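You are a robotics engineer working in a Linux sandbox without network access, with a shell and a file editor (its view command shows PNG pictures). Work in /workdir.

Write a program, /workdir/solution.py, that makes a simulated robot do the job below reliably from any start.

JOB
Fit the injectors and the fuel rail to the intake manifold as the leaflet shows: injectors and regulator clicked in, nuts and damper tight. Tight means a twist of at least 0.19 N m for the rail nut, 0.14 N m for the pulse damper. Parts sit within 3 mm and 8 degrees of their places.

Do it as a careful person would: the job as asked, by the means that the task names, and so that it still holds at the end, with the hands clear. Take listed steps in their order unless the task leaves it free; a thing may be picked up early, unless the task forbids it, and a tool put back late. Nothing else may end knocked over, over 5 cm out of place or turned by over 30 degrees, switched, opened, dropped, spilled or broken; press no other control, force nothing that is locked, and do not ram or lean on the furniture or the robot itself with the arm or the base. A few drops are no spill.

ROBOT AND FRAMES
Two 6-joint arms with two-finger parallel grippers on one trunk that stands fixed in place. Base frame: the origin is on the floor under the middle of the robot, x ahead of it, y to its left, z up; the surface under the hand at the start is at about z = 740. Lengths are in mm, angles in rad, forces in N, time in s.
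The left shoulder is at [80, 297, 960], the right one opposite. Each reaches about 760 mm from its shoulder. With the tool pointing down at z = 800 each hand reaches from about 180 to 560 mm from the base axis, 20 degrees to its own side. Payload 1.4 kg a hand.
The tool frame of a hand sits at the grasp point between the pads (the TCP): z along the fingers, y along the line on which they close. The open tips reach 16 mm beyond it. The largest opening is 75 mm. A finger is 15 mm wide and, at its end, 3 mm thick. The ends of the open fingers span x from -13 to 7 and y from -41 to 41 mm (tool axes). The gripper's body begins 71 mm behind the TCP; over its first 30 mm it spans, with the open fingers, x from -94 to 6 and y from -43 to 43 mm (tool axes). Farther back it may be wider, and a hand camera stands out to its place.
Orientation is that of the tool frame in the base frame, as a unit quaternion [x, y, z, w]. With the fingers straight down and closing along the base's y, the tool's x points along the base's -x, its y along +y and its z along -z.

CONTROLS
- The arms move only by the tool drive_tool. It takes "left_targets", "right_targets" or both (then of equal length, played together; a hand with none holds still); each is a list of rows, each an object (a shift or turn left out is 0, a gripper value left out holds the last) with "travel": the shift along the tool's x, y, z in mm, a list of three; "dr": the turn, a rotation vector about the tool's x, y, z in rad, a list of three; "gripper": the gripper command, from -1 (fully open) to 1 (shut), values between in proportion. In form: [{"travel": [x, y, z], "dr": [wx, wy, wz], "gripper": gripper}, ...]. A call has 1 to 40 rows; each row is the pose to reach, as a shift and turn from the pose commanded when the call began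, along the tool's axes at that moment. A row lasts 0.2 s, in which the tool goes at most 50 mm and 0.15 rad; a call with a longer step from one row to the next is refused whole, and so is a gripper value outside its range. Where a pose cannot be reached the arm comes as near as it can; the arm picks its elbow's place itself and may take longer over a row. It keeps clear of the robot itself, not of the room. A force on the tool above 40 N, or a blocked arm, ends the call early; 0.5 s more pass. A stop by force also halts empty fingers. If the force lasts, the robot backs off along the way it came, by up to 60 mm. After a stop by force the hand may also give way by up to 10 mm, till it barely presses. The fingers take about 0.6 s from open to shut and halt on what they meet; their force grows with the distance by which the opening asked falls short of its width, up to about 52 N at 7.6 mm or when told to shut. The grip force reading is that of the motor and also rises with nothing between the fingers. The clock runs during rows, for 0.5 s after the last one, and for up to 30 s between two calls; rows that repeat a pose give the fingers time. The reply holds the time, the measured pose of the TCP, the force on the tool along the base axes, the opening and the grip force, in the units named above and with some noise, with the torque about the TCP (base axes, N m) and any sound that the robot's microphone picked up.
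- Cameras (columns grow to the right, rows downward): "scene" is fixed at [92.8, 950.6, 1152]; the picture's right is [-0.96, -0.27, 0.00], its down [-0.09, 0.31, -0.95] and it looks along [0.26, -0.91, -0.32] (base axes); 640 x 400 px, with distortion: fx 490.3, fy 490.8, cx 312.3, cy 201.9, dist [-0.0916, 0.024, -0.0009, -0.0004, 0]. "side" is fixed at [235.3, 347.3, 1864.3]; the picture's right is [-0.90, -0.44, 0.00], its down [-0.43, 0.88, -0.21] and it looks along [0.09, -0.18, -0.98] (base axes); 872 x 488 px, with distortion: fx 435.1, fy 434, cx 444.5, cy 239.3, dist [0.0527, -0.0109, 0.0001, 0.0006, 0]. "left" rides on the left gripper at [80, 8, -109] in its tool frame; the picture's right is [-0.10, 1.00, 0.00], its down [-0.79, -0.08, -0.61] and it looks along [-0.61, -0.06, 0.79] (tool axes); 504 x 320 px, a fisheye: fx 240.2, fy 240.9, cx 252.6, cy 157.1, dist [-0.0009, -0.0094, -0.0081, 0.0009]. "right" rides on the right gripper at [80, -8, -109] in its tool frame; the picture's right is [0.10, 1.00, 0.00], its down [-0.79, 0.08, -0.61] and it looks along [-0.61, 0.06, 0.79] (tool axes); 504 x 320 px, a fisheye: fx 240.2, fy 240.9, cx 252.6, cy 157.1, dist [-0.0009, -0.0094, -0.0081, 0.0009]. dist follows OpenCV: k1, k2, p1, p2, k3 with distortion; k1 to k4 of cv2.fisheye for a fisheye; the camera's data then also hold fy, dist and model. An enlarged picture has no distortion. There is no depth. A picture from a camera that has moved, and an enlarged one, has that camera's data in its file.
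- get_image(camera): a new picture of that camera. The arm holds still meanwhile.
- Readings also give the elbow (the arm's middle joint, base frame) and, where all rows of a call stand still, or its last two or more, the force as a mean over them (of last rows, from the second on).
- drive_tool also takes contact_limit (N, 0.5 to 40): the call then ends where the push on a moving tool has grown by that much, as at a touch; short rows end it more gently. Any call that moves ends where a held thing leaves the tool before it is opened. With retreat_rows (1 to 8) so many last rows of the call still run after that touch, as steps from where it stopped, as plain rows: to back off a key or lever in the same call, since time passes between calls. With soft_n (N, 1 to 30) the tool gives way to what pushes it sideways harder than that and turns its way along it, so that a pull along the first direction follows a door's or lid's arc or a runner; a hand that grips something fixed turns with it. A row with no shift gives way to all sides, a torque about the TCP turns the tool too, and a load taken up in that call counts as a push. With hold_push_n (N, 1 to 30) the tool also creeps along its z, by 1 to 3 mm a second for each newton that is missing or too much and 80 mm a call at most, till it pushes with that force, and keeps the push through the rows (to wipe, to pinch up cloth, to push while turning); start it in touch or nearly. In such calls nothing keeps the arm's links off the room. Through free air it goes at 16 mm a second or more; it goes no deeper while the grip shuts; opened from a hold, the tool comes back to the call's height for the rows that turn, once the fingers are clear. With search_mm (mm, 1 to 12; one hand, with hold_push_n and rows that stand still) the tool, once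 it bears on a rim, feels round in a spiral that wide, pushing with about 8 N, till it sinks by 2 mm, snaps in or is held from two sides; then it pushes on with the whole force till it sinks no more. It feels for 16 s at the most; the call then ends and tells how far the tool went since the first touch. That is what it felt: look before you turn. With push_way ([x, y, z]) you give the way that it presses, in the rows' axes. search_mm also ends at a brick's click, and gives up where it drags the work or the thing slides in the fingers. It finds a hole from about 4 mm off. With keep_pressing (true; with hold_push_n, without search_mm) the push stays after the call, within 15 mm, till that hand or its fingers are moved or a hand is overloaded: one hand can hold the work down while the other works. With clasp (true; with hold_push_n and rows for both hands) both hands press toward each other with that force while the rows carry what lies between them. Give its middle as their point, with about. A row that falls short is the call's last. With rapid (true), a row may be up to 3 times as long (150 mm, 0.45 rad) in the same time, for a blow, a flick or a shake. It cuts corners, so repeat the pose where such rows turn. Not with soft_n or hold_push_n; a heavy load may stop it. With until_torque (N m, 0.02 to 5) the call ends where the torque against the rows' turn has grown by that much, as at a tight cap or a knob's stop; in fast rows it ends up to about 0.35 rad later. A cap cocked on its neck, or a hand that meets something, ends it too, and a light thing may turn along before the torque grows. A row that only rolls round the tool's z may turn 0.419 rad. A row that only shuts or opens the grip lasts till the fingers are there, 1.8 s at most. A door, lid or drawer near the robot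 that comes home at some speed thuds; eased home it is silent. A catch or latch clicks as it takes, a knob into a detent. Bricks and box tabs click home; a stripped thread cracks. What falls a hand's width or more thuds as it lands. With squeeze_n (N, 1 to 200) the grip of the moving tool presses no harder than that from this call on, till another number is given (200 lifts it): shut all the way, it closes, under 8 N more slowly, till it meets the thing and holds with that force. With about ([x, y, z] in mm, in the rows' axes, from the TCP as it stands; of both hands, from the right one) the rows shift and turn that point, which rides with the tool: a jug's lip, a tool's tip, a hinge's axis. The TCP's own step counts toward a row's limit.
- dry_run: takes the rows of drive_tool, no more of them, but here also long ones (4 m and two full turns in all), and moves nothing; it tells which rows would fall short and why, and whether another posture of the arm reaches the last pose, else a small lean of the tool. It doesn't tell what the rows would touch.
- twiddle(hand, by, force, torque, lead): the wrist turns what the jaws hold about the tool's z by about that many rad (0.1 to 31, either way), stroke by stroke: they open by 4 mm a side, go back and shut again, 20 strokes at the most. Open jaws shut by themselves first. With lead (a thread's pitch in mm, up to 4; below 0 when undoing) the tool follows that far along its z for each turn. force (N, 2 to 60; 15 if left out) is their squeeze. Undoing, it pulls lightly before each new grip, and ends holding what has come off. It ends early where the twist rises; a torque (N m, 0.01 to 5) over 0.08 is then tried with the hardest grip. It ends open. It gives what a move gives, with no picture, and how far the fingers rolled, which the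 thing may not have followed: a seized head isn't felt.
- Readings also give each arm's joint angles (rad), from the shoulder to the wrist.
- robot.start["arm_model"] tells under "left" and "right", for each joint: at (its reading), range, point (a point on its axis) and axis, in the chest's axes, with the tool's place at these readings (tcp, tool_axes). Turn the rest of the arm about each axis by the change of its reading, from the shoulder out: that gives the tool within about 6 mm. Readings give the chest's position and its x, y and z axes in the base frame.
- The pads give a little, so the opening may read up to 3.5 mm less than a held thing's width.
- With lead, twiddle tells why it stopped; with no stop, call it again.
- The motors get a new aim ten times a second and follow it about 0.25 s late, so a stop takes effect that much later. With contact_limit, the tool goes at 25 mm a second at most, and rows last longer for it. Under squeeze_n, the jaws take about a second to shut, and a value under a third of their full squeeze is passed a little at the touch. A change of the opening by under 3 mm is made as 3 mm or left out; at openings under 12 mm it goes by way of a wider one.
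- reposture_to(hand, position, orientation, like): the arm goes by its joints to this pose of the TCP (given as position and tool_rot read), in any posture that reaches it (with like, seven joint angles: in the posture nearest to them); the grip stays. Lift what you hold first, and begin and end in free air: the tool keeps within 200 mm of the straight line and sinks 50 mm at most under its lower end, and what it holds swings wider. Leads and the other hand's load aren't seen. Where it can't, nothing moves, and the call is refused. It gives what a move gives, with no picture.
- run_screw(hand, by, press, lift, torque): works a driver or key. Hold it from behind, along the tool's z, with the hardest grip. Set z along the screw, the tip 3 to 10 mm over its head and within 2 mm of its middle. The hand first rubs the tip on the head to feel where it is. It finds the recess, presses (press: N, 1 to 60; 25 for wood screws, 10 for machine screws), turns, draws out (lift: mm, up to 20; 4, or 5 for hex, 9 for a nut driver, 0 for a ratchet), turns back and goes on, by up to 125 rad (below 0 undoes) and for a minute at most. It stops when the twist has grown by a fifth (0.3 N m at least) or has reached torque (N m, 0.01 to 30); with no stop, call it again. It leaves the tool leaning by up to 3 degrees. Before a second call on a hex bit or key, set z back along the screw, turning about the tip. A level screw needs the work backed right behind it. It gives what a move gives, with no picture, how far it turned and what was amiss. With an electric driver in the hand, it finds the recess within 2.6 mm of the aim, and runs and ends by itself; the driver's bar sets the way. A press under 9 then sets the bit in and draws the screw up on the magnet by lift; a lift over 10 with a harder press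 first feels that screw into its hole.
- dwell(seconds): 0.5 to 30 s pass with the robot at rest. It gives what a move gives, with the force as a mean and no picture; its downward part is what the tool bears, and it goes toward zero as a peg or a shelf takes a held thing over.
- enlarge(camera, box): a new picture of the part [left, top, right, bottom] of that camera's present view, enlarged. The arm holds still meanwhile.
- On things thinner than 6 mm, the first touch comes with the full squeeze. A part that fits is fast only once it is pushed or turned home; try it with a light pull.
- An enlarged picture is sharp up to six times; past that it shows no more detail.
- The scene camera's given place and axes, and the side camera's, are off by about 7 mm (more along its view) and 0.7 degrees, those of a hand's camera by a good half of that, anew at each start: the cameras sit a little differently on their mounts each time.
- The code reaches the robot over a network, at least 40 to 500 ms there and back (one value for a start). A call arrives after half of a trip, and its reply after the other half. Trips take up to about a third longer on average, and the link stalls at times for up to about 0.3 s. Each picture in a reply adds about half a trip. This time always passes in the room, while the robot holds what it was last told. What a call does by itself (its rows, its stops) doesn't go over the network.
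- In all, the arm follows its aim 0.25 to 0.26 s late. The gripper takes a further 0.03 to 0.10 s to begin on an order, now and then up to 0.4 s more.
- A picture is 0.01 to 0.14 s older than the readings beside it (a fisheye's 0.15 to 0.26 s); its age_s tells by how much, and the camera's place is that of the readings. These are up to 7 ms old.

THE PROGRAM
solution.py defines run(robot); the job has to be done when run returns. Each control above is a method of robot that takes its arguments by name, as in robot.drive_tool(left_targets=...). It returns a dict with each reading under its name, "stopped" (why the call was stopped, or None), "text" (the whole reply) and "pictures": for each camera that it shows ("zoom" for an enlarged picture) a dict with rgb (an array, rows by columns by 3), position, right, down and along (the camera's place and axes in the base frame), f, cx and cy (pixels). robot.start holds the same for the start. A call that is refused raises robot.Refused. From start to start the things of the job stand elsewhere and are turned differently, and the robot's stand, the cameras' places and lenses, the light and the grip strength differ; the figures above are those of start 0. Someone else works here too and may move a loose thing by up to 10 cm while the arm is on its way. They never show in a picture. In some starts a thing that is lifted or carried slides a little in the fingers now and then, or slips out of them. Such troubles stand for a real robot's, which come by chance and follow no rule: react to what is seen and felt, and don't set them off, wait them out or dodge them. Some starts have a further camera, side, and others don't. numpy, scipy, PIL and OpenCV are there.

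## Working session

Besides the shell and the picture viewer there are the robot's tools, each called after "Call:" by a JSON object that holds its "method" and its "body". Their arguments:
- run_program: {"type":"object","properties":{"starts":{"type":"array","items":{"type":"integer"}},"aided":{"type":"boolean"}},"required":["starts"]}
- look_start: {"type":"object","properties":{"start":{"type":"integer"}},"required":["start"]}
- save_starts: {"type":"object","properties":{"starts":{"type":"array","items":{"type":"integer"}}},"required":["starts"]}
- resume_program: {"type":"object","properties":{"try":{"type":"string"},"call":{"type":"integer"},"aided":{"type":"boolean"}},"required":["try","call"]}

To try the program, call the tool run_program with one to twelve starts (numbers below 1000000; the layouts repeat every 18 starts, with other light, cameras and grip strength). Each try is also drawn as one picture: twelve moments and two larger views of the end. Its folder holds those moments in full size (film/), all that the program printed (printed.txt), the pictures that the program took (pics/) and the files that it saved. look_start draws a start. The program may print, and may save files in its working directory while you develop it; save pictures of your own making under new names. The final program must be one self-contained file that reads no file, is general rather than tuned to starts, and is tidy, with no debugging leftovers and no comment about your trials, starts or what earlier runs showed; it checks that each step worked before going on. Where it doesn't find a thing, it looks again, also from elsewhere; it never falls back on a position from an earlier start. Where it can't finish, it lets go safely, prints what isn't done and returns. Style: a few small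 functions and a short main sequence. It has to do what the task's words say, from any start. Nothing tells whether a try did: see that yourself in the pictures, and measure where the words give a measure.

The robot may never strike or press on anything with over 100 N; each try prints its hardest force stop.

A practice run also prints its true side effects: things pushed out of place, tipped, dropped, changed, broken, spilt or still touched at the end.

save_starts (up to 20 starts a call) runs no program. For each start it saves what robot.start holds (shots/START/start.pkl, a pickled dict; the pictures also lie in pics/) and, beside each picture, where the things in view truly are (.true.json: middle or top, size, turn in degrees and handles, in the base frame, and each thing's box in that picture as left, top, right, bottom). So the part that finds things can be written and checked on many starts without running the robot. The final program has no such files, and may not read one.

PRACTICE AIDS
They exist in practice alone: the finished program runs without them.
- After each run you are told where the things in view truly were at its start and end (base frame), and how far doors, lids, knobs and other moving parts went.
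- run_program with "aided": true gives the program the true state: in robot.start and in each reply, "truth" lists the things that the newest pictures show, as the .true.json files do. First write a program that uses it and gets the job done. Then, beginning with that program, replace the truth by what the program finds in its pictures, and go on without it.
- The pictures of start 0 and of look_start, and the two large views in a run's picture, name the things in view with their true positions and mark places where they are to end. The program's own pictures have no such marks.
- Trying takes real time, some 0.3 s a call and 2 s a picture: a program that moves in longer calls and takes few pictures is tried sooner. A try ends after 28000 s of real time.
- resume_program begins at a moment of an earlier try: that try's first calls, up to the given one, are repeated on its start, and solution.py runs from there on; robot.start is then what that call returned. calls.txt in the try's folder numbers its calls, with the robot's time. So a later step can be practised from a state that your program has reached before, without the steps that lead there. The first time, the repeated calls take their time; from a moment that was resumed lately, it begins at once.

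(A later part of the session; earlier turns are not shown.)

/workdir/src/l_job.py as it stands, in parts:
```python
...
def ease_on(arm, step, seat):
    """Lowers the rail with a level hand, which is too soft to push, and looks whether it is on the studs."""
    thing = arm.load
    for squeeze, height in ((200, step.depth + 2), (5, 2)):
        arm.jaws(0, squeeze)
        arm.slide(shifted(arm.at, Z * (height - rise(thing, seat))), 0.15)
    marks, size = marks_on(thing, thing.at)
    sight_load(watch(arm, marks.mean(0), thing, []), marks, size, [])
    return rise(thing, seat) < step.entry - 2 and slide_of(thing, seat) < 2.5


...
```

```bash
cd /workdir; sed -i 's/return rise(thing, seat) < step.entry - 2 and slide_of(thing, seat) < 2.5/return rise(thing, seat) < step.entry - 1.5 and slide_of(thing, seat) < 5/' src/l_job.py; grep -n "RAIL_SEAT" src/b_models.py | head; ./build.sh; wc solution.py; awk 'length > 125 {print FILENAME": "FNR": "length}' src/*.py; cat src/a_geometry.py src/b_models.py
```

```text
10:PORT_FLOOR, PORT_TOP, BOSS_TOP, RAIL_SEAT, STUD_TOP, BOARD_TOP = 42.5, 47.0, 97.0, 102.7, 148.0, 26.0
2419 solution.py
  2419  15558 121434 solution.py
src/b_models.py: 108: 127
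src/d_arm.py: 115: 126
src/d_arm.py: 120: 131
src/e_routes.py: 75: 126
src/g_find.py: 93: 128
src/g_find.py: 197: 126
src/h_survey.py: 95: 130
src/h_survey.py: 177: 127
src/i_plan.py: 125: 134
src/i_plan.py: 207: 126
"""Fits seals, injectors, spacers, fuel rail, nuts, regulator and damper to the intake manifold.

Lengths are in mm, angles in rad, and poses are 4 x 4 matrices in the base frame.
"""
import contextlib
import functools
import itertools
import re

import cv2
import numpy as np
from scipy import ndimage
from scipy.spatial import ConvexHull
from scipy.spatial.transform import Rotation

# ---------------------------------------------------------------- geometry

X, Y, Z = np.eye(3)
TIP = 4.0
norm = np.linalg.norm


def unit(v):
    v = np.asarray(v, float)
    return v / np.maximum(norm(v, axis=-1, keepdims=True), 1e-9)


def turn(vector):
    return cv2.Rodrigues(np.asarray(vector, float))[0]


def turns(axis, angles):
    """Turns about one axis, by each of the angles."""
    cross, a = np.cross(np.eye(3), axis), np.asarray(angles)[..., None, None]
    return np.eye(3) + np.sin(a) * cross + (1 - np.cos(a)) * (cross @ cross)


def turn_vector(rot):
    return Rotation.from_matrix(rot[..., :3, :3]).as_rotvec()


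def pose(place=(0, 0, 0), rot=np.eye(3)):
    out = np.zeros(np.broadcast_shapes(np.shape(place)[:-1], np.shape(rot)[:-2]) + (4, 4))
    out[..., :3, :3], out[..., :3, 3], out[..., 3, 3] = rot, place, 1
    return out


def upright(place, yaw=0.0):
    return pose(place, turn(Z * yaw))


def inverse(t):
    return np.linalg.inv(t)


def apply(t, points):
    """The points, carried by a pose or by each of many."""
    shift = t[:3, 3] if t.ndim == 2 else t[..., None, :3, 3]
    return np.asarray(points, float) @ np.swapaxes(t[..., :3, :3], -1, -2) + shift


def shifted(t, shift):
    return pose(t[..., :3, 3] + shift, t[..., :3, :3])


def turned(t, vector, point):
    """The pose t, turned about a point of the frame that it is given in."""
    rot = turn(vector)
    return pose(point + rot @ (t[:3, 3] - point), rot @ t[:3, :3])


def nudged(t, step):
    """The pose t, shifted and turned along its own axes."""
    return t @ pose(step[:3], turn(step[3:]))


def difference(a, b):
    """The shift and turn along a's axes that lead to b."""
    d = inverse(a) @ b
    return np.concatenate([d[..., :3, 3], turn_vector(d)], -1)


def frame(place, z_axis, x_hint):
    z_axis = unit(z_axis)
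    x_axis = unit(x_hint - z_axis * (z_axis @ x_hint))
    return pose(place, np.c_[x_axis, np.cross(z_axis, x_axis), z_axis])


def angle(a, b):
    return float(np.arccos(np.clip(unit(a) @ unit(b), -1, 1)))


def wrap(a, period=2 * np.pi):
    return (a + period / 2) % period - period / 2


def yaw_of(t):
    return float(np.arctan2(t[1, 0], t[0, 0]))


def spaced(length, step):
    count = max(1, int(length / step))
    return (np.arange(count) + 0.5) / count


def grid(*axes):
    return np.stack(np.meshgrid(*axes, indexing="ij"), -1).reshape(-1, len(axes))


class Tube:
    """A cylinder or cone along the z of its own frame, with an optional bore."""

    def __init__(self, z0, z1, r0, r1=None, bore=0.0, at=np.eye(4), colour=None, edges="01s"):
        self.z0, self.z1, self.r0, self.r1 = z0, z1, r0, r0 if r1 is None else r1
        self.bore, self.at, self.back, self.colour, self.edges = bore, at, inverse(at), colour, edges
        r = max(self.r0, self.r1)
        self.corners = apply(at, grid([-r, r], [-r, r], [z0, z1]))
        self.middle, self.reach = self.corners.mean(0), np.hypot((z1 - z0) / 2, r)

    def distance(self, points):
        p = apply(self.back, points)
        r, z = np.hypot(p[..., 0], p[..., 1]), p[..., 2]
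        side = r - self.r0 - (self.r1 - self.r0) * np.clip((z - self.z0) / (self.z1 - self.z0), 0, 1)
        if self.bore:
            side = np.maximum(side, self.bore - r)
        end = np.maximum(self.z0 - z, z - self.z1)
        return np.minimum(np.maximum(side, end), 0) + np.hypot(np.maximum(side, 0), np.maximum(end, 0))

    def outline(self, eye, step):
        """Points and tangents of the rims (edges 0 and 1) and of the sides as the eye sees them (s)."""
        points, tangents = [np.zeros((0, 3))], [np.zeros((0, 3))]
        for key, z, outer in (("0", self.z0, self.r0), ("1", self.z1, self.r1)):
            for r in (outer, self.bore):
                if r and key in self.edges:
                    a = 2 * np.pi * spaced(max(2 * np.pi * round(r), 12 * step), step)
                    points.append(np.c_[r * np.cos(a), r * np.sin(a), np.full(len(a), z)])
                    tangents.append(np.c_[-np.sin(a), np.cos(a), 0 * a])
        e = apply(self.back, eye)
        level = self.r0 + (self.r1 - self.r0) * (e[2] - self.z0) / (self.z1 - self.z0)
        if "s" in self.edges and abs(level) < np.hypot(e[0], e[1]):
            for sign in (-1, 1):
                a = np.arctan2(e[1], e[0]) + sign * np.arccos(level / np.hypot(e[0], e[1]))
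                out = np.array([np.cos(a), np.sin(a), 0])
                p, q = out * self.r0 + Z * self.z0, out * self.r1 + Z * self.z1
                s = spaced(round(self.z1 - self.z0), step)[:, None]
                points.append(p + s * (q - p))
                tangents.append(unit(q - p) + 0 * s)
        return apply(self.at, np.vstack(points)), np.vstack(tangents) @ self.at[:3, :3].T


class Box:
    """A box between two corners in its own frame."""

    def __init__(self, low, high, at=np.eye(4), colour=None, edges="xyz"):
        self.half = (np.array(high, float) - low) / 2
        self.at = at @ pose(low + self.half)
        self.back, self.colour, self.edges = inverse(self.at), colour, edges
        self.corners = apply(self.at, grid(*np.c_[-self.half, self.half]))
        self.middle, self.reach = self.at[:3, 3], norm(self.half)

    def distance(self, points):
        d = np.abs(apply(self.back, points)) - self.half
        return np.minimum(d.max(-1), 0) + norm(np.maximum(d, 0), axis=-1)

    def outline(self, eye, step):
        """Points and tangents of the edges along the named axes."""
        points, tangents = [np.zeros((0, 3))], [np.zeros((0, 3))]
        for k in ["xyz".index(key) for key in self.edges]:
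            s = 2 * spaced(round(2 * self.half[k]), step) - 1
            for a, b in itertools.product((-1, 1), repeat=2):
                points.append(np.roll(np.c_[s, a + 0 * s, b + 0 * s], k, axis=1) * self.half)
                tangents.append(np.tile(np.eye(3)[k], (len(s), 1)))
        return apply(self.at, np.vstack(points)), np.vstack(tangents) @ self.at[:3, :3].T


class Hull:
    """The convex solid round some corners; its edges are the given pairs of them."""

    def __init__(self, corners, edges=(), colour=None):
        self.corners, self.edges, self.colour = np.array(corners, float), list(edges), colour
        self.planes = np.unique(ConvexHull(self.corners).equations.round(6), axis=0)
        self.middle = (self.corners.min(0) + self.corners.max(0)) / 2
        self.reach = norm(self.corners - self.middle, axis=1).max()

    def distance(self, points):
        return (points @ self.planes[:, :3].T + self.planes[:, 3]).max(-1)

    def outline(self, eye, step):
        points, tangents = [np.zeros((0, 3))], [np.zeros((0, 3))]
        for p, q in (self.corners[list(pair)] for pair in self.edges):
            s = spaced(round(norm(q - p)), step)[:, None]
            points.append(p + s * (q - p))
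            tangents.append(unit(q - p) + 0 * s)
        return np.vstack(points), np.vstack(tangents)


def hexagon(z0, z1, flats, colour=None):
    """A hexagonal prism with two of its corners on the x axis."""
    corners = [turn(Z * k * np.pi / 3) @ [flats / 3 ** 0.5, 0, z] for z in (z0, z1) for k in range(6)]
    return Hull(corners, [e for k in range(6) for e in ((k, k + 6), (k + 6, (k + 1) % 6 + 6))], colour)


class Shape(list):
    """The solids that a thing is made of. Its tips are the middles of balls in the ends of its thin rods."""

    def __init__(self, *solids):
        super().__init__(solids)
        self.boxes = np.array([[solid.corners.min(0), solid.corners.max(0)] for solid in solids])
        self.low, self.high = self.boxes[:, 0].min(0), self.boxes[:, 1].max(0)
        self.middle, self.reach = (self.low + self.high) / 2, norm(self.high - self.low) / 2
        self.tips = np.reshape([apply(solid.at, Z * (solid.z1 - TIP)) for solid in solids
                                if isinstance(solid, Tube) and 2 < solid.r1 < 6], (-1, 3))

    def distance(self, points, limit=1e3):
        """How far the points lie outside, up to a limit."""
        out = np.full(len(points), float(limit))
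        for solid, (low, high) in zip(self, self.boxes):
            near = np.flatnonzero(((points > low - limit) & (points < high + limit)).all(1))
            if len(near):
                out[near] = np.minimum(out[near], solid.distance(points[near]))
        return out

    def skin(self, step):
        """Points on the surface, about a step apart."""
        points = grid(*[np.linspace(a - 1, b + 1, int((b - a) / step) + 2) for a, b in zip(self.low, self.high)])
        points = points[np.abs(self.distance(points)) < 0.6 * step]
        for _ in range(4):
            away = np.transpose([self.distance(points + e) - self.distance(points - e) for e in np.eye(3) * 0.05])
            points = points - unit(away) * self.distance(points)[:, None]
        return points

    def hides(self, points, eye):
        """Which of the points the shape hides from the eye; both are given in its frame."""
        out = np.zeros(len(points), bool)
        rays, length = unit(eye - points), norm(eye - points, axis=1)
        for solid in [self] + self:
            along = ((solid.middle - points) * rays).sum(1)
            miss = norm(points + along[:, None] * rays - solid.middle, axis=1)
            live = np.flatnonzero(~out & (miss < solid.reach) & (along > -solid.reach) & (along < length + solid.reach))
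            if solid is self:
                if not len(live):
                    break
                continue
            gone = np.maximum(along[live] - solid.reach, 0.8)
            while len(live):
                d = solid.distance(points[live] + gone[:, None] * rays[live])
                out[live[d < -0.15]] = True
                gone = gone + np.maximum(d, 0.7 + 0.03 * np.minimum(gone, 50))
                keep = (d >= -0.15) & (gone < np.minimum(along[live] + solid.reach, length[live]))
                live, gone = live[keep], gone[keep]
        return out


# ---------------------------------------------------------------- the things, as solids

TABLE = 740.0
TO_X, TO_Y, DOWN = pose(rot=turn(Y * np.pi / 2)), pose(rot=turn(-X * np.pi / 2)), turn(Y * np.pi)
PORTS = np.array([[0, y, 0] for y in (132.0, 44.0, -44.0, -132.0)])
STUDS = np.array([[26, y, 0] for y in (88.0, -88.0)])
SOCKET, NIPPLE = np.array([0, -160.0, 0]), np.array([0, 160.0, 0])
PORT_FLOOR, PORT_TOP, BOSS_TOP, RAIL_SEAT, STUD_TOP, BOARD_TOP = 42.5, 47.0, 97.0, 102.7, 148.0, 26.0
PINCH = np.array([1.0, 0, 10.0])


@functools.lru_cache(maxsize=None)
def fingers(gap):
    tip = [[7, 0, 15.5], [7, 2.75, 15.5], [9.6, 6.7, -16], [7, 0, -16], [-5, 0, 15.5], [-5, 2.75, 15.5],
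           [-23.4, 0.2, -8], [-15, 5.7, -16]]
    blade = [[7, 0, -16], [9.6, 6.7, -16], [12.6, 19.7, -52], [7, 2.2, -52], [-23.4, 0.2, -8], [-41.6, 1.6, -28],
             [-50, 8, -52], [-50, 12, -52]]
    root = [[-41, 2, -29], [-41, 7, -30], [-93, 3, -51], [-93, 16, -52], [-93, 3, -63], [-93, 22, -63], [7, 3, -63],
            [10, 23, -63], [7, 3, -52], [10, 20, -52]]
    pieces = (tip, [(0, 1), (1, 2), (0, 4), (4, 6)]), (blade, [(1, 2), (4, 5)]), (root, [])
    return Shape(*[Hull((corners + Y * (gap / 2 + 0.2)) * [1, side, 1], edges)
                   for corners, edges in pieces for side in (1, -1)], Box([-95, -44, -88], [12, 44, -63], edges=""))


HAND_BODY = Shape(Tube(-195, -88, 29, at=pose([-43, 0, 0])), Box([-126, -29, -205], [-70, 29, -150]),
                  Box([-20, -9, -124], [80, 9, -116]), Box([75, -19, -133], [101, 19, -107]))
STAND = Shape(Box([-70, -432, 700], [170, 432, 865]), Tube(865, 1900, 45))
# From the manifold: the walls and the next workplace, and the corners of parts of the table between them.
ROOM = [Shape(Box(low, high)) for low, high in (
    ([-700, -700, -100], [700, -590, 900]), ([550, -700, -100], [700, 1200, 900]),
    ([-110, 525, 0], [120, 700, 65]), ([-200, 700, 0], [400, 1200, 350]))]
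WORKPLACE, INNER_TABLE = ([-197, -560], [440, 530]), ([-185, -540], [250, 510])


class Kind:
    """What is known of a kind of thing.

    It is gripped across its spine's z at one of the stations (height, width), from one of so many sides.
    Twins are the turns that leave it as it is; rests are the poses in which it lies on a level.
    """

    def __init__(self, name, *solids, stations=(), sides=1, spine=np.eye(4), twins=(np.eye(4),), rests=(np.eye(4),),
                 squeeze=200):
        self.name, self.shape, self.squeeze = name, Shape(*solids), squeeze
        self.stations, self.sides, self.spine = stations, sides, spine
        self.twins, self.rests = np.array(twins), rests
        self.colour = next((solid.colour for solid in solids if solid.colour), None)
        self.unpainted = [Shape(solid) for solid in solids if not solid.colour]

    def paint(self):
        """Some points within the parts that have the kind's colour."""
        painted = Shape(*[solid for solid in self.shape if solid.colour])
        points = np.random.default_rng(0).uniform(painted.low, painted.high, (4000, 3))
        return points[painted.distance(points) < 0][:50]

    def skin(self):
        return self.shape.skin(np.clip(self.shape.reach / 7, 4, 12))


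def spun(count):
    return pose(rot=turns(Z, np.arange(count) * 2 * np.pi / count))


def either_way_up(height):
    return np.concatenate([spun(24), spun(24) @ pose(Z * height, DOWN)])


def lying(height, slope=0.0, roll=0.0):
    """The pose of a thing whose z points along x and rises by the slope."""
    return pose(Z * height, turn(Y * (np.pi / 2 - slope)) @ turn(Z * roll))


MANIFOLD = Kind(
    "manifold",
    Box([-40, -196, 0], [148, 196, 5], edges="xy"), Box([-39.5, -60.4, 5], [-23.7, 60.4, 5.3], edges="xy"),
    Box([-21, -169, 5], [21, 169, 37], edges=""), Tube(-182, 150, 30, at=pose([112, 0, 37.6]) @ TO_Y, edges=""),
    *[Tube(37, PORT_TOP, 16.5, bore=11.5, at=pose(p), edges="1") for p in PORTS],
    *[Tube(0, 95, 15, at=frame(p + Z * 21, [100, -0.12 * p[1], 15], Z), edges="") for p in PORTS],
    *[Tube(45, BOSS_TOP, 12.5, 10.5, at=pose(p), edges="1s") for p in STUDS],
    *[Tube(BOSS_TOP, STUD_TOP - 1, 3.9, at=pose(p), edges="s") for p in STUDS],
    *[Tube(STUD_TOP - 1, STUD_TOP, 3.9, 2.9, at=pose(p), edges="1") for p in STUDS],
    *[Tube(5, 9.5, 5.5, at=pose([x, y, 0]), edges="1") for x in (-29, 137) for y in (-185, 185)])
SEAL_BOARD = Kind(
    "seal board", Box([-105, -65, 0], [105, 65, BOARD_TOP], colour="wood"),
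    *[Tube(20, BOARD_TOP, 5.5, at=pose([x, y, 0]), edges="1") for x in (-10, 62) for y in (-32, 32)])
FITTINGS_BOARD = Kind(
    "fittings board", Box([-105, -75, 0], [105, 75, BOARD_TOP], colour="wood"),
    Tube(20, BOARD_TOP, 5.5, at=pose([70, 43, 0]), edges="1"))
RAIL_REST = Kind("rail rest", Box([-24, -110, 0], [24, 110, 8], colour="wood"),
                 *[Box([-20, y - 18, 8], [20, y + 18, 28], colour="wood") for y in (-88, 88)], twins=spun(2))
LEAFLET = Kind("leaflet", Box([0, -215, 0], [2, 215, 305], at=pose(rot=turn(Y * 0.45)), colour="white", edges="yz"))
DRIVER = Kind("nut driver", Tube(0, 30, 8, edges=""), Tube(30, 106, 14, colour="yellow", edges="1s"), twins=spun(24))
SEAL = Kind(
    "seal", Tube(0.8, 12.2, 11, bore=5.1, colour="orange"), Tube(0, 13, 10.2, bore=5.9, colour="orange", edges="01"),
    stations=[(13, 22), (10, 22)], twins=either_way_up(13), rests=[np.eye(4), lying(11)], squeeze=6)
SPACER = Kind(
    "spacer", Tube(0, 34, 9.3, bore=5.1, colour="black"),
    stations=[(27, 18.6), (19, 18.6)], twins=either_way_up(34), rests=[np.eye(4), lying(9.3)])
NUT = Kind(
    "nut", Tube(0, 1.2, 8.5, colour="gold", edges="1"), hexagon(1.2, 10, 13, "gold"), Tube(9, 10, 4.15, edges="1"),
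    stations=[(10.5, 13)], twins=spun(6), rests=[np.eye(4), lying(8.3, -0.22, np.pi / 6)])
DAMPER = Kind(
    "damper", Tube(0, 10, 10.5, edges=""), Tube(10, 11.7, 14.3, 15.7, edges=""), Tube(11.7, 23.3, 15.7),
    Tube(23.3, 25, 15.7, 14.3, edges=""), Tube(25, 28.3, 7.7, colour="dark", edges="0s"), Tube(28.3, 30, 7.7, 6.5, edges="1s"),
    stations=[(20, 31.4)], twins=spun(24), rests=[np.eye(4), lying(15.7)])
INJECTOR = Kind(
    "injector", Tube(0, 1.2, 3.3, 4.4, edges="0"), Tube(1.2, 19.7, 4.4, edges="s"), Tube(19.7, 34.2, 8.1, edges="0s"),
    Tube(34.2, 62.8, 10, colour="green"), Tube(62.8, 72.3, 5.2, edges="s"), Tube(72.3, 75.8, 5.5),
    Tube(75.8, 80, 5.2, 3.5, edges="1s"),
    Box([-5.6, -7.6, 0], [5.6, 7.6, 26.5], at=pose(Z * 43.3, turn(-Y * 1.14)), colour="green"),
    stations=[(27, 16.2), (40, 20), (56, 20), (74, 11)], sides=16,
    rests=[lying(10, 0, side * 1.47) for side in (1, -1)])
REGULATOR = Kind(
    "regulator", Tube(0, 1, 3.9, 4.9, edges="0"), Tube(1, 10.2, 4.9, colour="gold", edges="s"),
    Tube(10.2, 12.75, 12.8, 15.2, edges="01s"), Tube(12.75, 21.1, 15.2, colour="gold", edges="s"),
    Tube(21.1, 25, 17.5, colour="gold"), Tube(25, 40.5, 14.2, colour="gold", edges="1s"),
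    Tube(40.5, 43, 14.2, 11.4, edges="1s"), Tube(10, 32.5, 2.4, at=pose(Z * 36.4) @ TO_X, colour="gold", edges="1s"),
    stations=[(23, 35), (35, 28.4)], sides=16,
    rests=[lying(23, -0.23, roll) for roll in np.linspace(1.2, 2 * np.pi - 1.2, 9)] + [pose(Z * 43, DOWN)])
# The rail's square bar looks the same after any of eight turns, so only its other parts tell how the rail lies.
BAR = [Tube(-180, 180, 1.2, at=pose(p) @ TO_Y, colour="red", edges="s") for p in grid([-8.5, 8.5], [0], [15.8, 32.6])]
BAR_TURNS = [pose(Z * 24.2, roll) @ end @ pose(-Z * 24.2) for roll in turns(Y, np.arange(4) * np.pi / 2) for end in spun(2)]
RAIL = Kind(
    "rail", Box([-9.7, -180, 15.8], [9.7, 180, 32.6], colour="red", edges="z"),
    Box([-8.5, -180, 14.6], [8.5, 180, 33.8], colour="red", edges="x"), *BAR,
    *[Box(p + [-16.3, -13, 28.5], p + [13.2, 13, 33.8], colour="red") for p in STUDS],
    *[Tube(28.5, 33.8, 4.7, at=pose(p), edges="1") for p in STUDS],
    *[Tube(0, 14.6, 9.6, at=pose(p), colour="red", edges="0s") for p in PORTS],
    Tube(33.8, 45, 9.8, bore=5.5, at=pose(SOCKET), edges="1s"),
    Tube(33.8, 37.1, 9, at=pose(NIPPLE), edges="1s"), Tube(37.1, 47, 4.7, at=pose(NIPPLE), edges=""),
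    stations=[(y, 20) for y in (0, -18, 18)], sides=4, spine=pose(Z * 24) @ TO_Y,
    rests=[pose(Z * z, turn(Y * roll)) for z, roll in ((14, 0), (0, 0), (10, -1.57), (7, 0.77), (45.5, 2.78))])


class Thing:
    """A thing in the room. While an arm holds it, hold is its pose in that tool's frame.

    Sunk is how far it must rise to be out of its seat, and caught tells that it is on its thread.
    """

    def __init__(self, kind, at):
        self.kind, self.shape, self.rest = kind, kind.shape, at
        self.arm, self.hold, self.seat = None, None, None
        self.sunk, self.caught, self.fitted = 0.0, False, False

    @property
    def at(self):
        return self.arm.at @ self.hold if self.arm else self.rest

    @property
    def middle(self):
        return apply(self.at, self.shape.middle)

    def put(self, at):
        """Takes note that the thing is seen at a pose."""
        if self.arm:
            self.arm.at = at @ inverse(self.hold)
        else:
            self.rest = at
```

```bash
cd /workdir; cat src/m_main.py src/i_plan.py
```

```text
def laying_poses(bench, arm):
    """The tool's poses that have its load just over a free part of the table, and how far that is from lying at rest."""
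    thing, (yaw, tilt) = arm.load, grid(np.arange(12) * np.pi / 6, np.arange(-0.6, 1.5, 0.15)).T
    hands = pose(rot=turns(Z, yaw) @ DOWN @ turns(-Y, tilt))
    skin, rises = apply(hands @ thing.hold, thing.kind.skin), (hands[:, None] @ thing.hold @ thing.kind.twins)[..., 2, 2]
    hands[:, :3, 3] = Z * 12 - np.c_[skin.mean(1)[:, :2], skin[..., 2].min(1)]
    leans = np.abs(np.arcsin(np.clip(rises, -1, 1)) - np.arcsin(thing.kind.rests[0][2, 2])).min(1)
    leans += np.ptp(skin[..., 2], axis=1) / 30
    places = apply(bench.manifold.at, grid(range(-140, 100, 35), range(-420, 421, 35), [0]))
    places = places[clearance(places[:, None] + 12 * Z, 0.0, obstacles(arm, other=False), floor=-np.inf) > 20]
    return (pose(places)[:, None] @ hands).reshape(-1, 4, 4), np.tile(leans, len(places))


def put_away(bench, arm):
    """Lays what the hand holds on a free part of the table."""
    thing, (tools, leans) = arm.load, laying_poses(bench, arm)
    cost = effort(arm, thing, tools, round(arm.gap), LIFT) + np.abs(tools[:, 1, 3]) / 400 + 8 * leans
    skin = apply(tools[cost < NEVER] @ thing.hold, thing.kind.skin)
    room = clearance(skin, 0.0, obstacles(arm, other=False), 70, -np.inf)
    room = np.minimum(room, apply(inverse(bench.manifold.at), skin)[..., 0].min(1) - INNER_TABLE[0][0])
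    cost[cost < NEVER] += np.where(room > 3, 60 / np.maximum(room, 3), NEVER)
    if cost.min() == NEVER:
        raise Trouble(f"there is no room to lay the {thing.kind.name} down")
    park(arm.other)
    move(arm, tools[cost.argmin()])
    arm.push(3, 6)
    ease_off(arm)
    let_go(arm, arm.gap)


def recover(bench, trouble):
    """Frees the hands after a trouble. A thing that is lost is forgotten, but for where it was seen last."""
    lost = trouble.thing if isinstance(trouble, Lost) else None
    for arm in sorted(bench.arms, key=lambda arm: bool(arm.load)):
        arm.rest()
        if arm.load and arm.gap < 3:
            lost, arm.load.rest, arm.load.arm, arm.load = arm.load, arm.load.at, None, None
        if norm(arm.at[:3, 3] - home(arm)[:3, 3]) > 30:
            arm.mishaps.append(arm.at)
            with contextlib.suppress(Trouble):
                lift(arm) if arm.load and arm.load.arm is arm else let_go(arm, arm.gap - SLACK * (not arm.shut))
    for arm in bench.arms * 2:
        with contextlib.suppress(Trouble):
            park(arm)
    if lost and lost.arm:
        put_away(bench, lost.arm)
    if lost in bench.things and not lost.fitted and not lost.caught:
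        bench.things.remove(lost)
        bench.lost += [lost] if lost.hold is None else []
        bench.last_seen[lost.kind] = lost.middle


def fit_next(bench):
    """Fits the next part, once the hands are free for it and all such parts are known."""
    for step in steps_left(bench)[:1]:
        for arm in bench.arms:
            if arm.load and arm.load.kind is not step.kind:
                put_away(bench, arm)
        missing = step.kind in bench.last_seen or all(thing.fitted for thing in bench.all(step.kind))
        if missing and not any(arm.load for arm in bench.arms):
            look_for(bench, step.kind, bench.last_seen.pop(step.kind, None))
        fit_part(bench, step)


def persist(bench, action):
    """Does an action, and tries it again after a trouble till there have been too many of them."""
    troubles = []
    while sum(trouble.weight for trouble in troubles) < 20:
        try:
            if troubles:
                recover(bench, troubles[-1])
            return action(bench)
        except Trouble as trouble:
            print(f"Trouble: {trouble}.")
            troubles.append(trouble)
    raise troubles[-1]


def work(bench):
    for _ in range(30):
        persist(bench, fit_next)


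def clear_hands(bench):
    for arm in bench.arms:
        with contextlib.suppress(Trouble, arm.robot.Refused):
            if arm.load:
                put_away(bench, arm)
            park(arm)


def run(robot):
    bench = Bench(robot)
    try:
        persist(bench, get_bearings)
        persist(bench, survey)
        work(bench)
    except (Trouble, robot.Refused) as trouble:
        print(f"Stopped: {trouble}.")
    clear_hands(bench)
    left = ", ".join(step.kind.name for step in steps_left(bench))
    print(f"Not done: {left}." if left else "All parts are fitted.")


# ---------------------------------------------------------------- choosing grips

BACK, SLACK, LIFT = 40.0, 14.0, 30.0
PASSING, SHIFTING, NEVER = 4.0, 100.0, np.inf
WAYS = spun(16)[:, :3, 0]


@functools.lru_cache(maxsize=None)
def hand_shape(width):
    """The hand with its fingers anywhere between gripping a width and standing open round it."""
    return Shape(*fingers(width), *fingers(width + SLACK / 2)[:4], *fingers(width + SLACK), *HAND_BODY)


@functools.lru_cache(maxsize=None)
def grasps(kind, shallow=False):
    """The tool's poses, in a thing's frame, in which the fingers can grip it, and the widths that they grip.

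    Shallow grasps come in finer steps, and their fingertips reach only just past the thing's spine.
    """
    tilts = np.arange(-20, 21, 2 - shallow) * 0.15 if kind.sides > 1 or shallow else np.arange(-1, 10) * 0.15
    sides, tools, widths = spun(48 if shallow and kind.sides > 4 else kind.sides), [], []
    for (height, width), side, tilt in itertools.product(kind.stations, sides, tilts):
        out = shallow * np.sign(tilt) * (5.5 * abs(np.sin(tilt)) + 6 * abs(np.cos(tilt)) - 3.5)
        tool = kind.spine @ side @ pose([-out, 0, height], DOWN @ turn(-Y * tilt)) @ pose(-PINCH)
        if hand_shape(width).distance(apply(inverse(tool), kind.skin), 1).min() > -0.4:
            tools.append(tool)
            widths.append(width)
    return np.array(tools), np.array(widths, float)


def strain(arm, *stages):
    """What it costs the arm to take the tool through some poses, or through many alternatives."""
    ease = np.min([arm.leeway(arm.angles(tools)) for tools in stages], 0)
    return np.where(ease > 0.05, 0.12 / np.maximum(ease, 0.05), NEVER) + arm.shyness(stages[0])


def effort(arm, thing, tools, widths, lift):
    """What it costs to grip or let go of a resting thing, for each of many poses of the tool."""
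    stages = [tools, tools @ pose(-Z * BACK), shifted(tools, Z * lift)]
    cost, widths = strain(arm, *stages), np.broadcast_to(widths, tools.shape[:-2])
    solids, room = obstacles(arm, thing, False), np.full(cost.shape, 25.0)
    for width in np.unique(widths):
        for stage, gap in zip([tools] + stages, np.round([width, width + SLACK, width + SLACK, width])):
            live = (cost < NEVER) & (widths == width) & (room > -1)
            if live.any():
                room[live] = np.minimum(room[live], room_for(arm, arm.angles(stage[live]), gap, solids))
    lean = np.arccos(np.clip(-tools[..., 2, 2], -1, 1))
    return np.where(room > -1, cost + 5 / (np.maximum(room, -1) + 2) + lean ** 2, NEVER)


def picking(arm, thing, tools, widths):
    """The effort of taking up a thing; more where another one might get between the fingers with it, or hides it."""
    cost = effort(arm, thing, tools, widths, LIFT)
    others = [(other.shape, other.at) for other in arm.things if other is not thing and other.kind not in BASES]
    sight = np.vstack([np.linspace(PINCH + Z * back, arm.mount[:3, 3], 25) for back in (14, BACK)])
    for points, wanted in ((hand_points(0)[0], 10), (sight, 6)):
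        room = clearance(apply(tools[cost < NEVER], points), 0.0, others, floor=-np.inf)
        cost[cost < NEVER] += 2 * np.clip(wanted - room, 0, 8)
    return cost


@functools.lru_cache(maxsize=None)
def meeting_poses():
    """Poses in the air between the arms, in which a thing's middle may change hands."""
    chance = np.random.default_rng(0)
    return pose(chance.uniform([300, -70, 930], [480, 70, 1080], (1200, 3)), Rotation.random(1200, chance).as_matrix())


def meeting_strain(arm, tools):
    """The strain of an arm that meets the other one; it keeps high, to its own side and off the stand."""
    rear = apply(tools, [[-43, 0, -195], [90, 0, -120], [-126, 0, -205 - BACK]])
    fine = (rear[..., :2, 2].min(-1) > TABLE + 200) & (rear[..., 0, 1] * arm.sign > 40)
    fine[fine] = STAND.distance(rear[fine, 2], 40) >= 40
    cost = np.full(fine.shape, NEVER)
    cost[fine] = strain(arm, tools[fine], tools[fine] @ pose(-Z * BACK))
    return cost


def handovers(arm, kind, grasp, width):
    """For each grasp of the other arm, the cost of taking over a thing that is held so, and the thing's pose."""
    tools, widths = grasps(kind)
    places = meeting_poses() @ pose(-kind.shape.middle)
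    giving = meeting_strain(arm, places @ grasp)
    best = np.argsort(giving)[:150]
    costs = giving[best, None] + meeting_strain(arm.other, places[best, None] @ tools)
    cost = costs.min(0) + PASSING
    for taken in np.unique(widths):
        live = (cost < NEVER) & (widths == taken)
        for gap in (taken, taken + SLACK):
            hand, needs = hand_points(gap)
            if live.any():
                room = clearance(apply(tools[live], hand), needs, [(hand_shape(width), grasp)], floor=-np.inf)
                cost[live] += np.where(room > 2, 4 / np.maximum(room, 2), NEVER)
            live &= cost < NEVER
    return cost, places[best[costs.argmin(0)]]


def free_spots(bench, thing):
    """Places before the manifold, or on it, where a small thing can stand for the other arm to take."""
    points = apply(bench.manifold.at, grid(range(-150, 1, 15), range(-176, 177, 22), [400]))
    ring = (thing.shape.high[0] + 3) * spun(8)[:, :3, 0]
    levels = ground(bench.things, points[:, None] + ring).reshape(len(points), -1)
    points[:, 2] = levels.max(1)
    others = [(other.shape, other.at) for other in bench.things if other is not thing]
    room = clearance(points[:, None] + grid([0], [0], [30, 60]), 0.0, others, 30)
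    cost = np.abs(points[:, 1]) / 50 + points[:, 0] / 100 - room / 4
    return pose([points[i] for i in np.argsort(cost) if np.ptp(levels[i]) < 1 and room[i] > 20][:6])


class Plan:
    """The cheapest ways to bring a thing to one of some seats: at once, or by way of the other hand.

    A thing that is to be screwed on needs a grip that can turn it by a sweep.
    """

    def __init__(self, bench, thing, seats, lift, sweep=0.0):
        self.bench, self.thing, self.kind, self.lift, self.sweep = bench, thing, thing.kind, lift, sweep
        self.seats = (seats[:, None] @ (spun(24) if len(self.kind.twins) == 6 else self.kind.twins)).reshape(-1, 4, 4)
        self.tools, self.widths = grasps(self.kind)
        self.finish = {arm: self.finishing(arm, self.tools, self.widths).min(0) for arm in bench.arms}
        self.value = dict(self.finish)
        for direct, arm in itertools.product((True, False) if self.kind.sides > 1 else (), bench.arms):
            order = [i for i in np.argsort(self.value[arm]) if self.value[arm][i] < NEVER and (self.finish[arm][i] < NEVER) == direct]
            for i in order[:2] + order[2::len(order) // 4 + 1]:
                further = self.value[arm][i] + handovers(arm, self.kind, self.tools[i], self.widths[i])[0]
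                self.value[arm.other] = np.minimum(self.value[arm.other], further)

    def finishing(self, arm, tools, widths):
        """For each seat and grasp, the cost of fitting the thing. A soft wrist pushes best from straight over it."""
        costs = [effort(arm, self.thing, (self.seats @ upright(0 * Z, -a))[:, None] @ tools, widths, self.lift)
                 for a in np.unique([0, self.sweep])]
        wrists = apply(self.seats[:, None] @ tools, [-TCP - 35 * Z])[..., 0, :] - self.seats[:, None, :3, 3]
        return np.max(costs, 0) + (np.arccos(unit(wrists)[..., 2]) / 0.36) ** 3

    def stands(self):
        """Poses in which the thing can be set down, and the cost of going on from there."""
        stands = (free_spots(self.bench, self.thing)[:, None] @ self.kind.twins)
        tools = stands[:, :, None] @ self.tools
        return stands, np.min([effort(arm, self.thing, tools, self.widths, LIFT) + self.finish[arm]
                               for arm in self.bench.arms], (0, 2, 3))

    def passing(self, arm, grasp, width):
        """The cheapest way to a new grip: its cost, the thing's pose, and the other arm's grasp if it takes over."""
        if self.kind.sides > 1:
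            cost, places = handovers(arm, self.kind, grasp, width)
            i = (cost + self.value[arm.other]).argmin()
            return cost[i] + self.value[arm.other][i], places[i], i
        stands, onward = self.stands
        cost = effort(arm, self.thing, stands @ grasp, width, LIFT) + onward[:, None] + PASSING
        return cost.min(), stands.reshape(-1, 4, 4)[cost.argmin()], None

    def pick(self, thing, shallow=False):
        """The cheapest way to take up a thing, if only to shift it: its cost, the arm, the grasp and its width."""
        (tools, widths), options, best = grasps(self.kind, shallow), [], (NEVER, None, None, None)
        for arm in self.bench.arms:
            cost = picking(arm, thing, thing.at @ self.kind.twins[:, None] @ tools, widths) + 10 * shallow
            options += [(cost[twin, i], SHIFTING if shallow else min(self.finish[arm][i], SHIFTING), arm, twin, i)
                        for i, twin in enumerate(cost.argmin(0)) if cost[twin, i] < NEVER]
        least = PASSING + min(value.min() for value in self.value.values())
        options.sort(key=lambda option: option[0] + min(option[1], least))
        for count, (cost, onward, arm, twin, i) in enumerate(options):
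            if least < min(onward, best[0] - cost) and count < (12 if best[0] < SHIFTING else 40):
                onward = min(onward, self.passing(arm, tools[i], widths[i])[0])
            if cost + onward < best[0]:
                best = cost + onward, arm, self.kind.twins[twin] @ tools[i], widths[i]
        return best if options or shallow else self.pick(thing, True)


def contacts(thing):
    """The ways to shift a thing, each with points behind it from which to push, and how far it is from there."""
    points, gaps = apply(thing.at, thing.kind.skin), np.arange(0, 100, 2.0)
    for way, share in itertools.product(WAYS, (0.3, 0.6)):
        start = thing.middle + way * (((points - thing.middle) @ way).min() - 11)
        start[2] = points[:, 2].min() + share * np.ptp(points[:, 2])
        yield way, start, gaps[np.argmax(thing.shape.distance(apply(inverse(thing.at), start + np.outer(gaps, way))) < 4)]


def raking_poses(arm, thing):
    """Poses over a thing, or leaning out beyond it, in which the arm can hold another one of its kind."""
    (tools, widths), leans = grasps(thing.kind), np.array([[0], [0.25], [0.45], [0.7]])
    out = unit((thing.middle - arm.shoulder[:3, 3]) * [1, 1, 0])
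    poses = pose(thing.middle + 30 * Z + 60 * leans[..., None] * out, turns(np.cross(out, Z), leans)) @ spun(8)
    return poses[effort(arm, thing, poses[:, :, None] @ tools, widths, 20).min(-1) < NEVER]


def poking_poses(arm, point):
    """Poses in which the end of the shut fingers, or the foot of what they hold, reaches down to a point."""
    yaw, tilt, roll = grid(np.arange(-0.9, 1, 0.18), np.arange(0, 1.3, 0.1), np.arange(-2, 2.1, 0.2)).T
    rots = turns(Z, yaw + np.arctan2(*(point - arm.shoulder[:3, 3])[1::-1])) @ DOWN @ turns(-Y, tilt) @ turns(Z, roll)
    corners = apply(pose(rot=rots), [arm.load.hold[:3, 3]] if arm.load else grid([-5, 7], [-2.9, 2.9], [15.5]))
    lower = corners[..., 2] < corners[..., 2].min(1, keepdims=True) + 3
    return pose(point - (corners * lower[..., None]).sum(1) / lower.sum(1, keepdims=True), rots)


def tightness(arm, tools, cost, but):
    """What it costs to have the shut hand in those of many poses whose cost so far is finite."""
    room, gap = np.full(len(tools), -np.inf), arm.gap * bool(arm.load)
    if (live := cost < NEVER).any():
        room[live] = room_for(arm, arm.angles(tools[live]), gap, obstacles(arm, but, False), arm.load)
    return np.maximum(cost, np.where(room > -1, 30 / (np.maximum(room, -1) + 2), NEVER) + strain(arm, tools))


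def outlook(arm, thing, shift):
    """The cost of gripping a thing after a shift; high where that only makes it freer or nearer, none where it is blocked."""
    (tools, widths), skin, solids = grasps(thing.kind), apply(thing.at, thing.kind.skin), obstacles(arm, thing, False)
    before, after = clearance(np.array([skin, skin + shift]), 0.0, solids, 0, -np.inf)
    if after < before - 0.7 or not lies_within(arm.things, skin + shift - 12 * X, WORKPLACE).all():
        return None
    before, after = clearance(thing.middle + 25 * Z + np.array([[0 * Z], [shift]]), 0.0, solids, 60, -np.inf)
    gain = shift @ unit(arm.shoulder[:3, 3] - thing.middle) + after - before
    gripping = effort(arm, thing, shifted(thing.at, shift) @ thing.kind.twins[:, None] @ tools, widths, LIFT).min()
    return min(gripping, 80 - gain / 3 if gain > 15 else NEVER)


def best_shove(arm, thing):
    """The cheapest shove to where a thing can be gripped: its cost, the tool's pose at the start, and its shift.

    What pushes must not lean forward over the thing, or it rides up on it.
    """
    best, stick = (NEVER, None, None), arm.load.hold[:3, 2] if arm.load else -Z
    for way, start, gap in contacts(thing):
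        hands, outlooks = poking_poses(arm, start), [NEVER] * 2
        cost = tightness(arm, shifted(hands, Z * LIFT), tightness(arm, hands, strain(arm, hands), None), None)
        lean = np.abs(hands[:, :3, 0] @ way) + 30 * np.maximum(hands[:, :3, :3] @ stick @ way, 0) ** 3
        order = np.argsort(cost + lean)[:100]
        hands, cost, lean = hands[order], cost[order], lean[order]
        for length in range(12, 170, 12):
            cost = tightness(arm, shifted(hands, way * length), cost, thing)
            if cost.min() >= best[0] or (after := outlook(arm, thing, way * max(length - gap, 0))) is None:
                break
            outlooks.append(after)
            total = cost + lean + length / 100 + np.minimum(outlooks[-3:], after + 20).mean()
            if length > gap + 10 and total.min() < best[0]:
                best = total.min(), hands[total.argmin()], way * length
    return best
```

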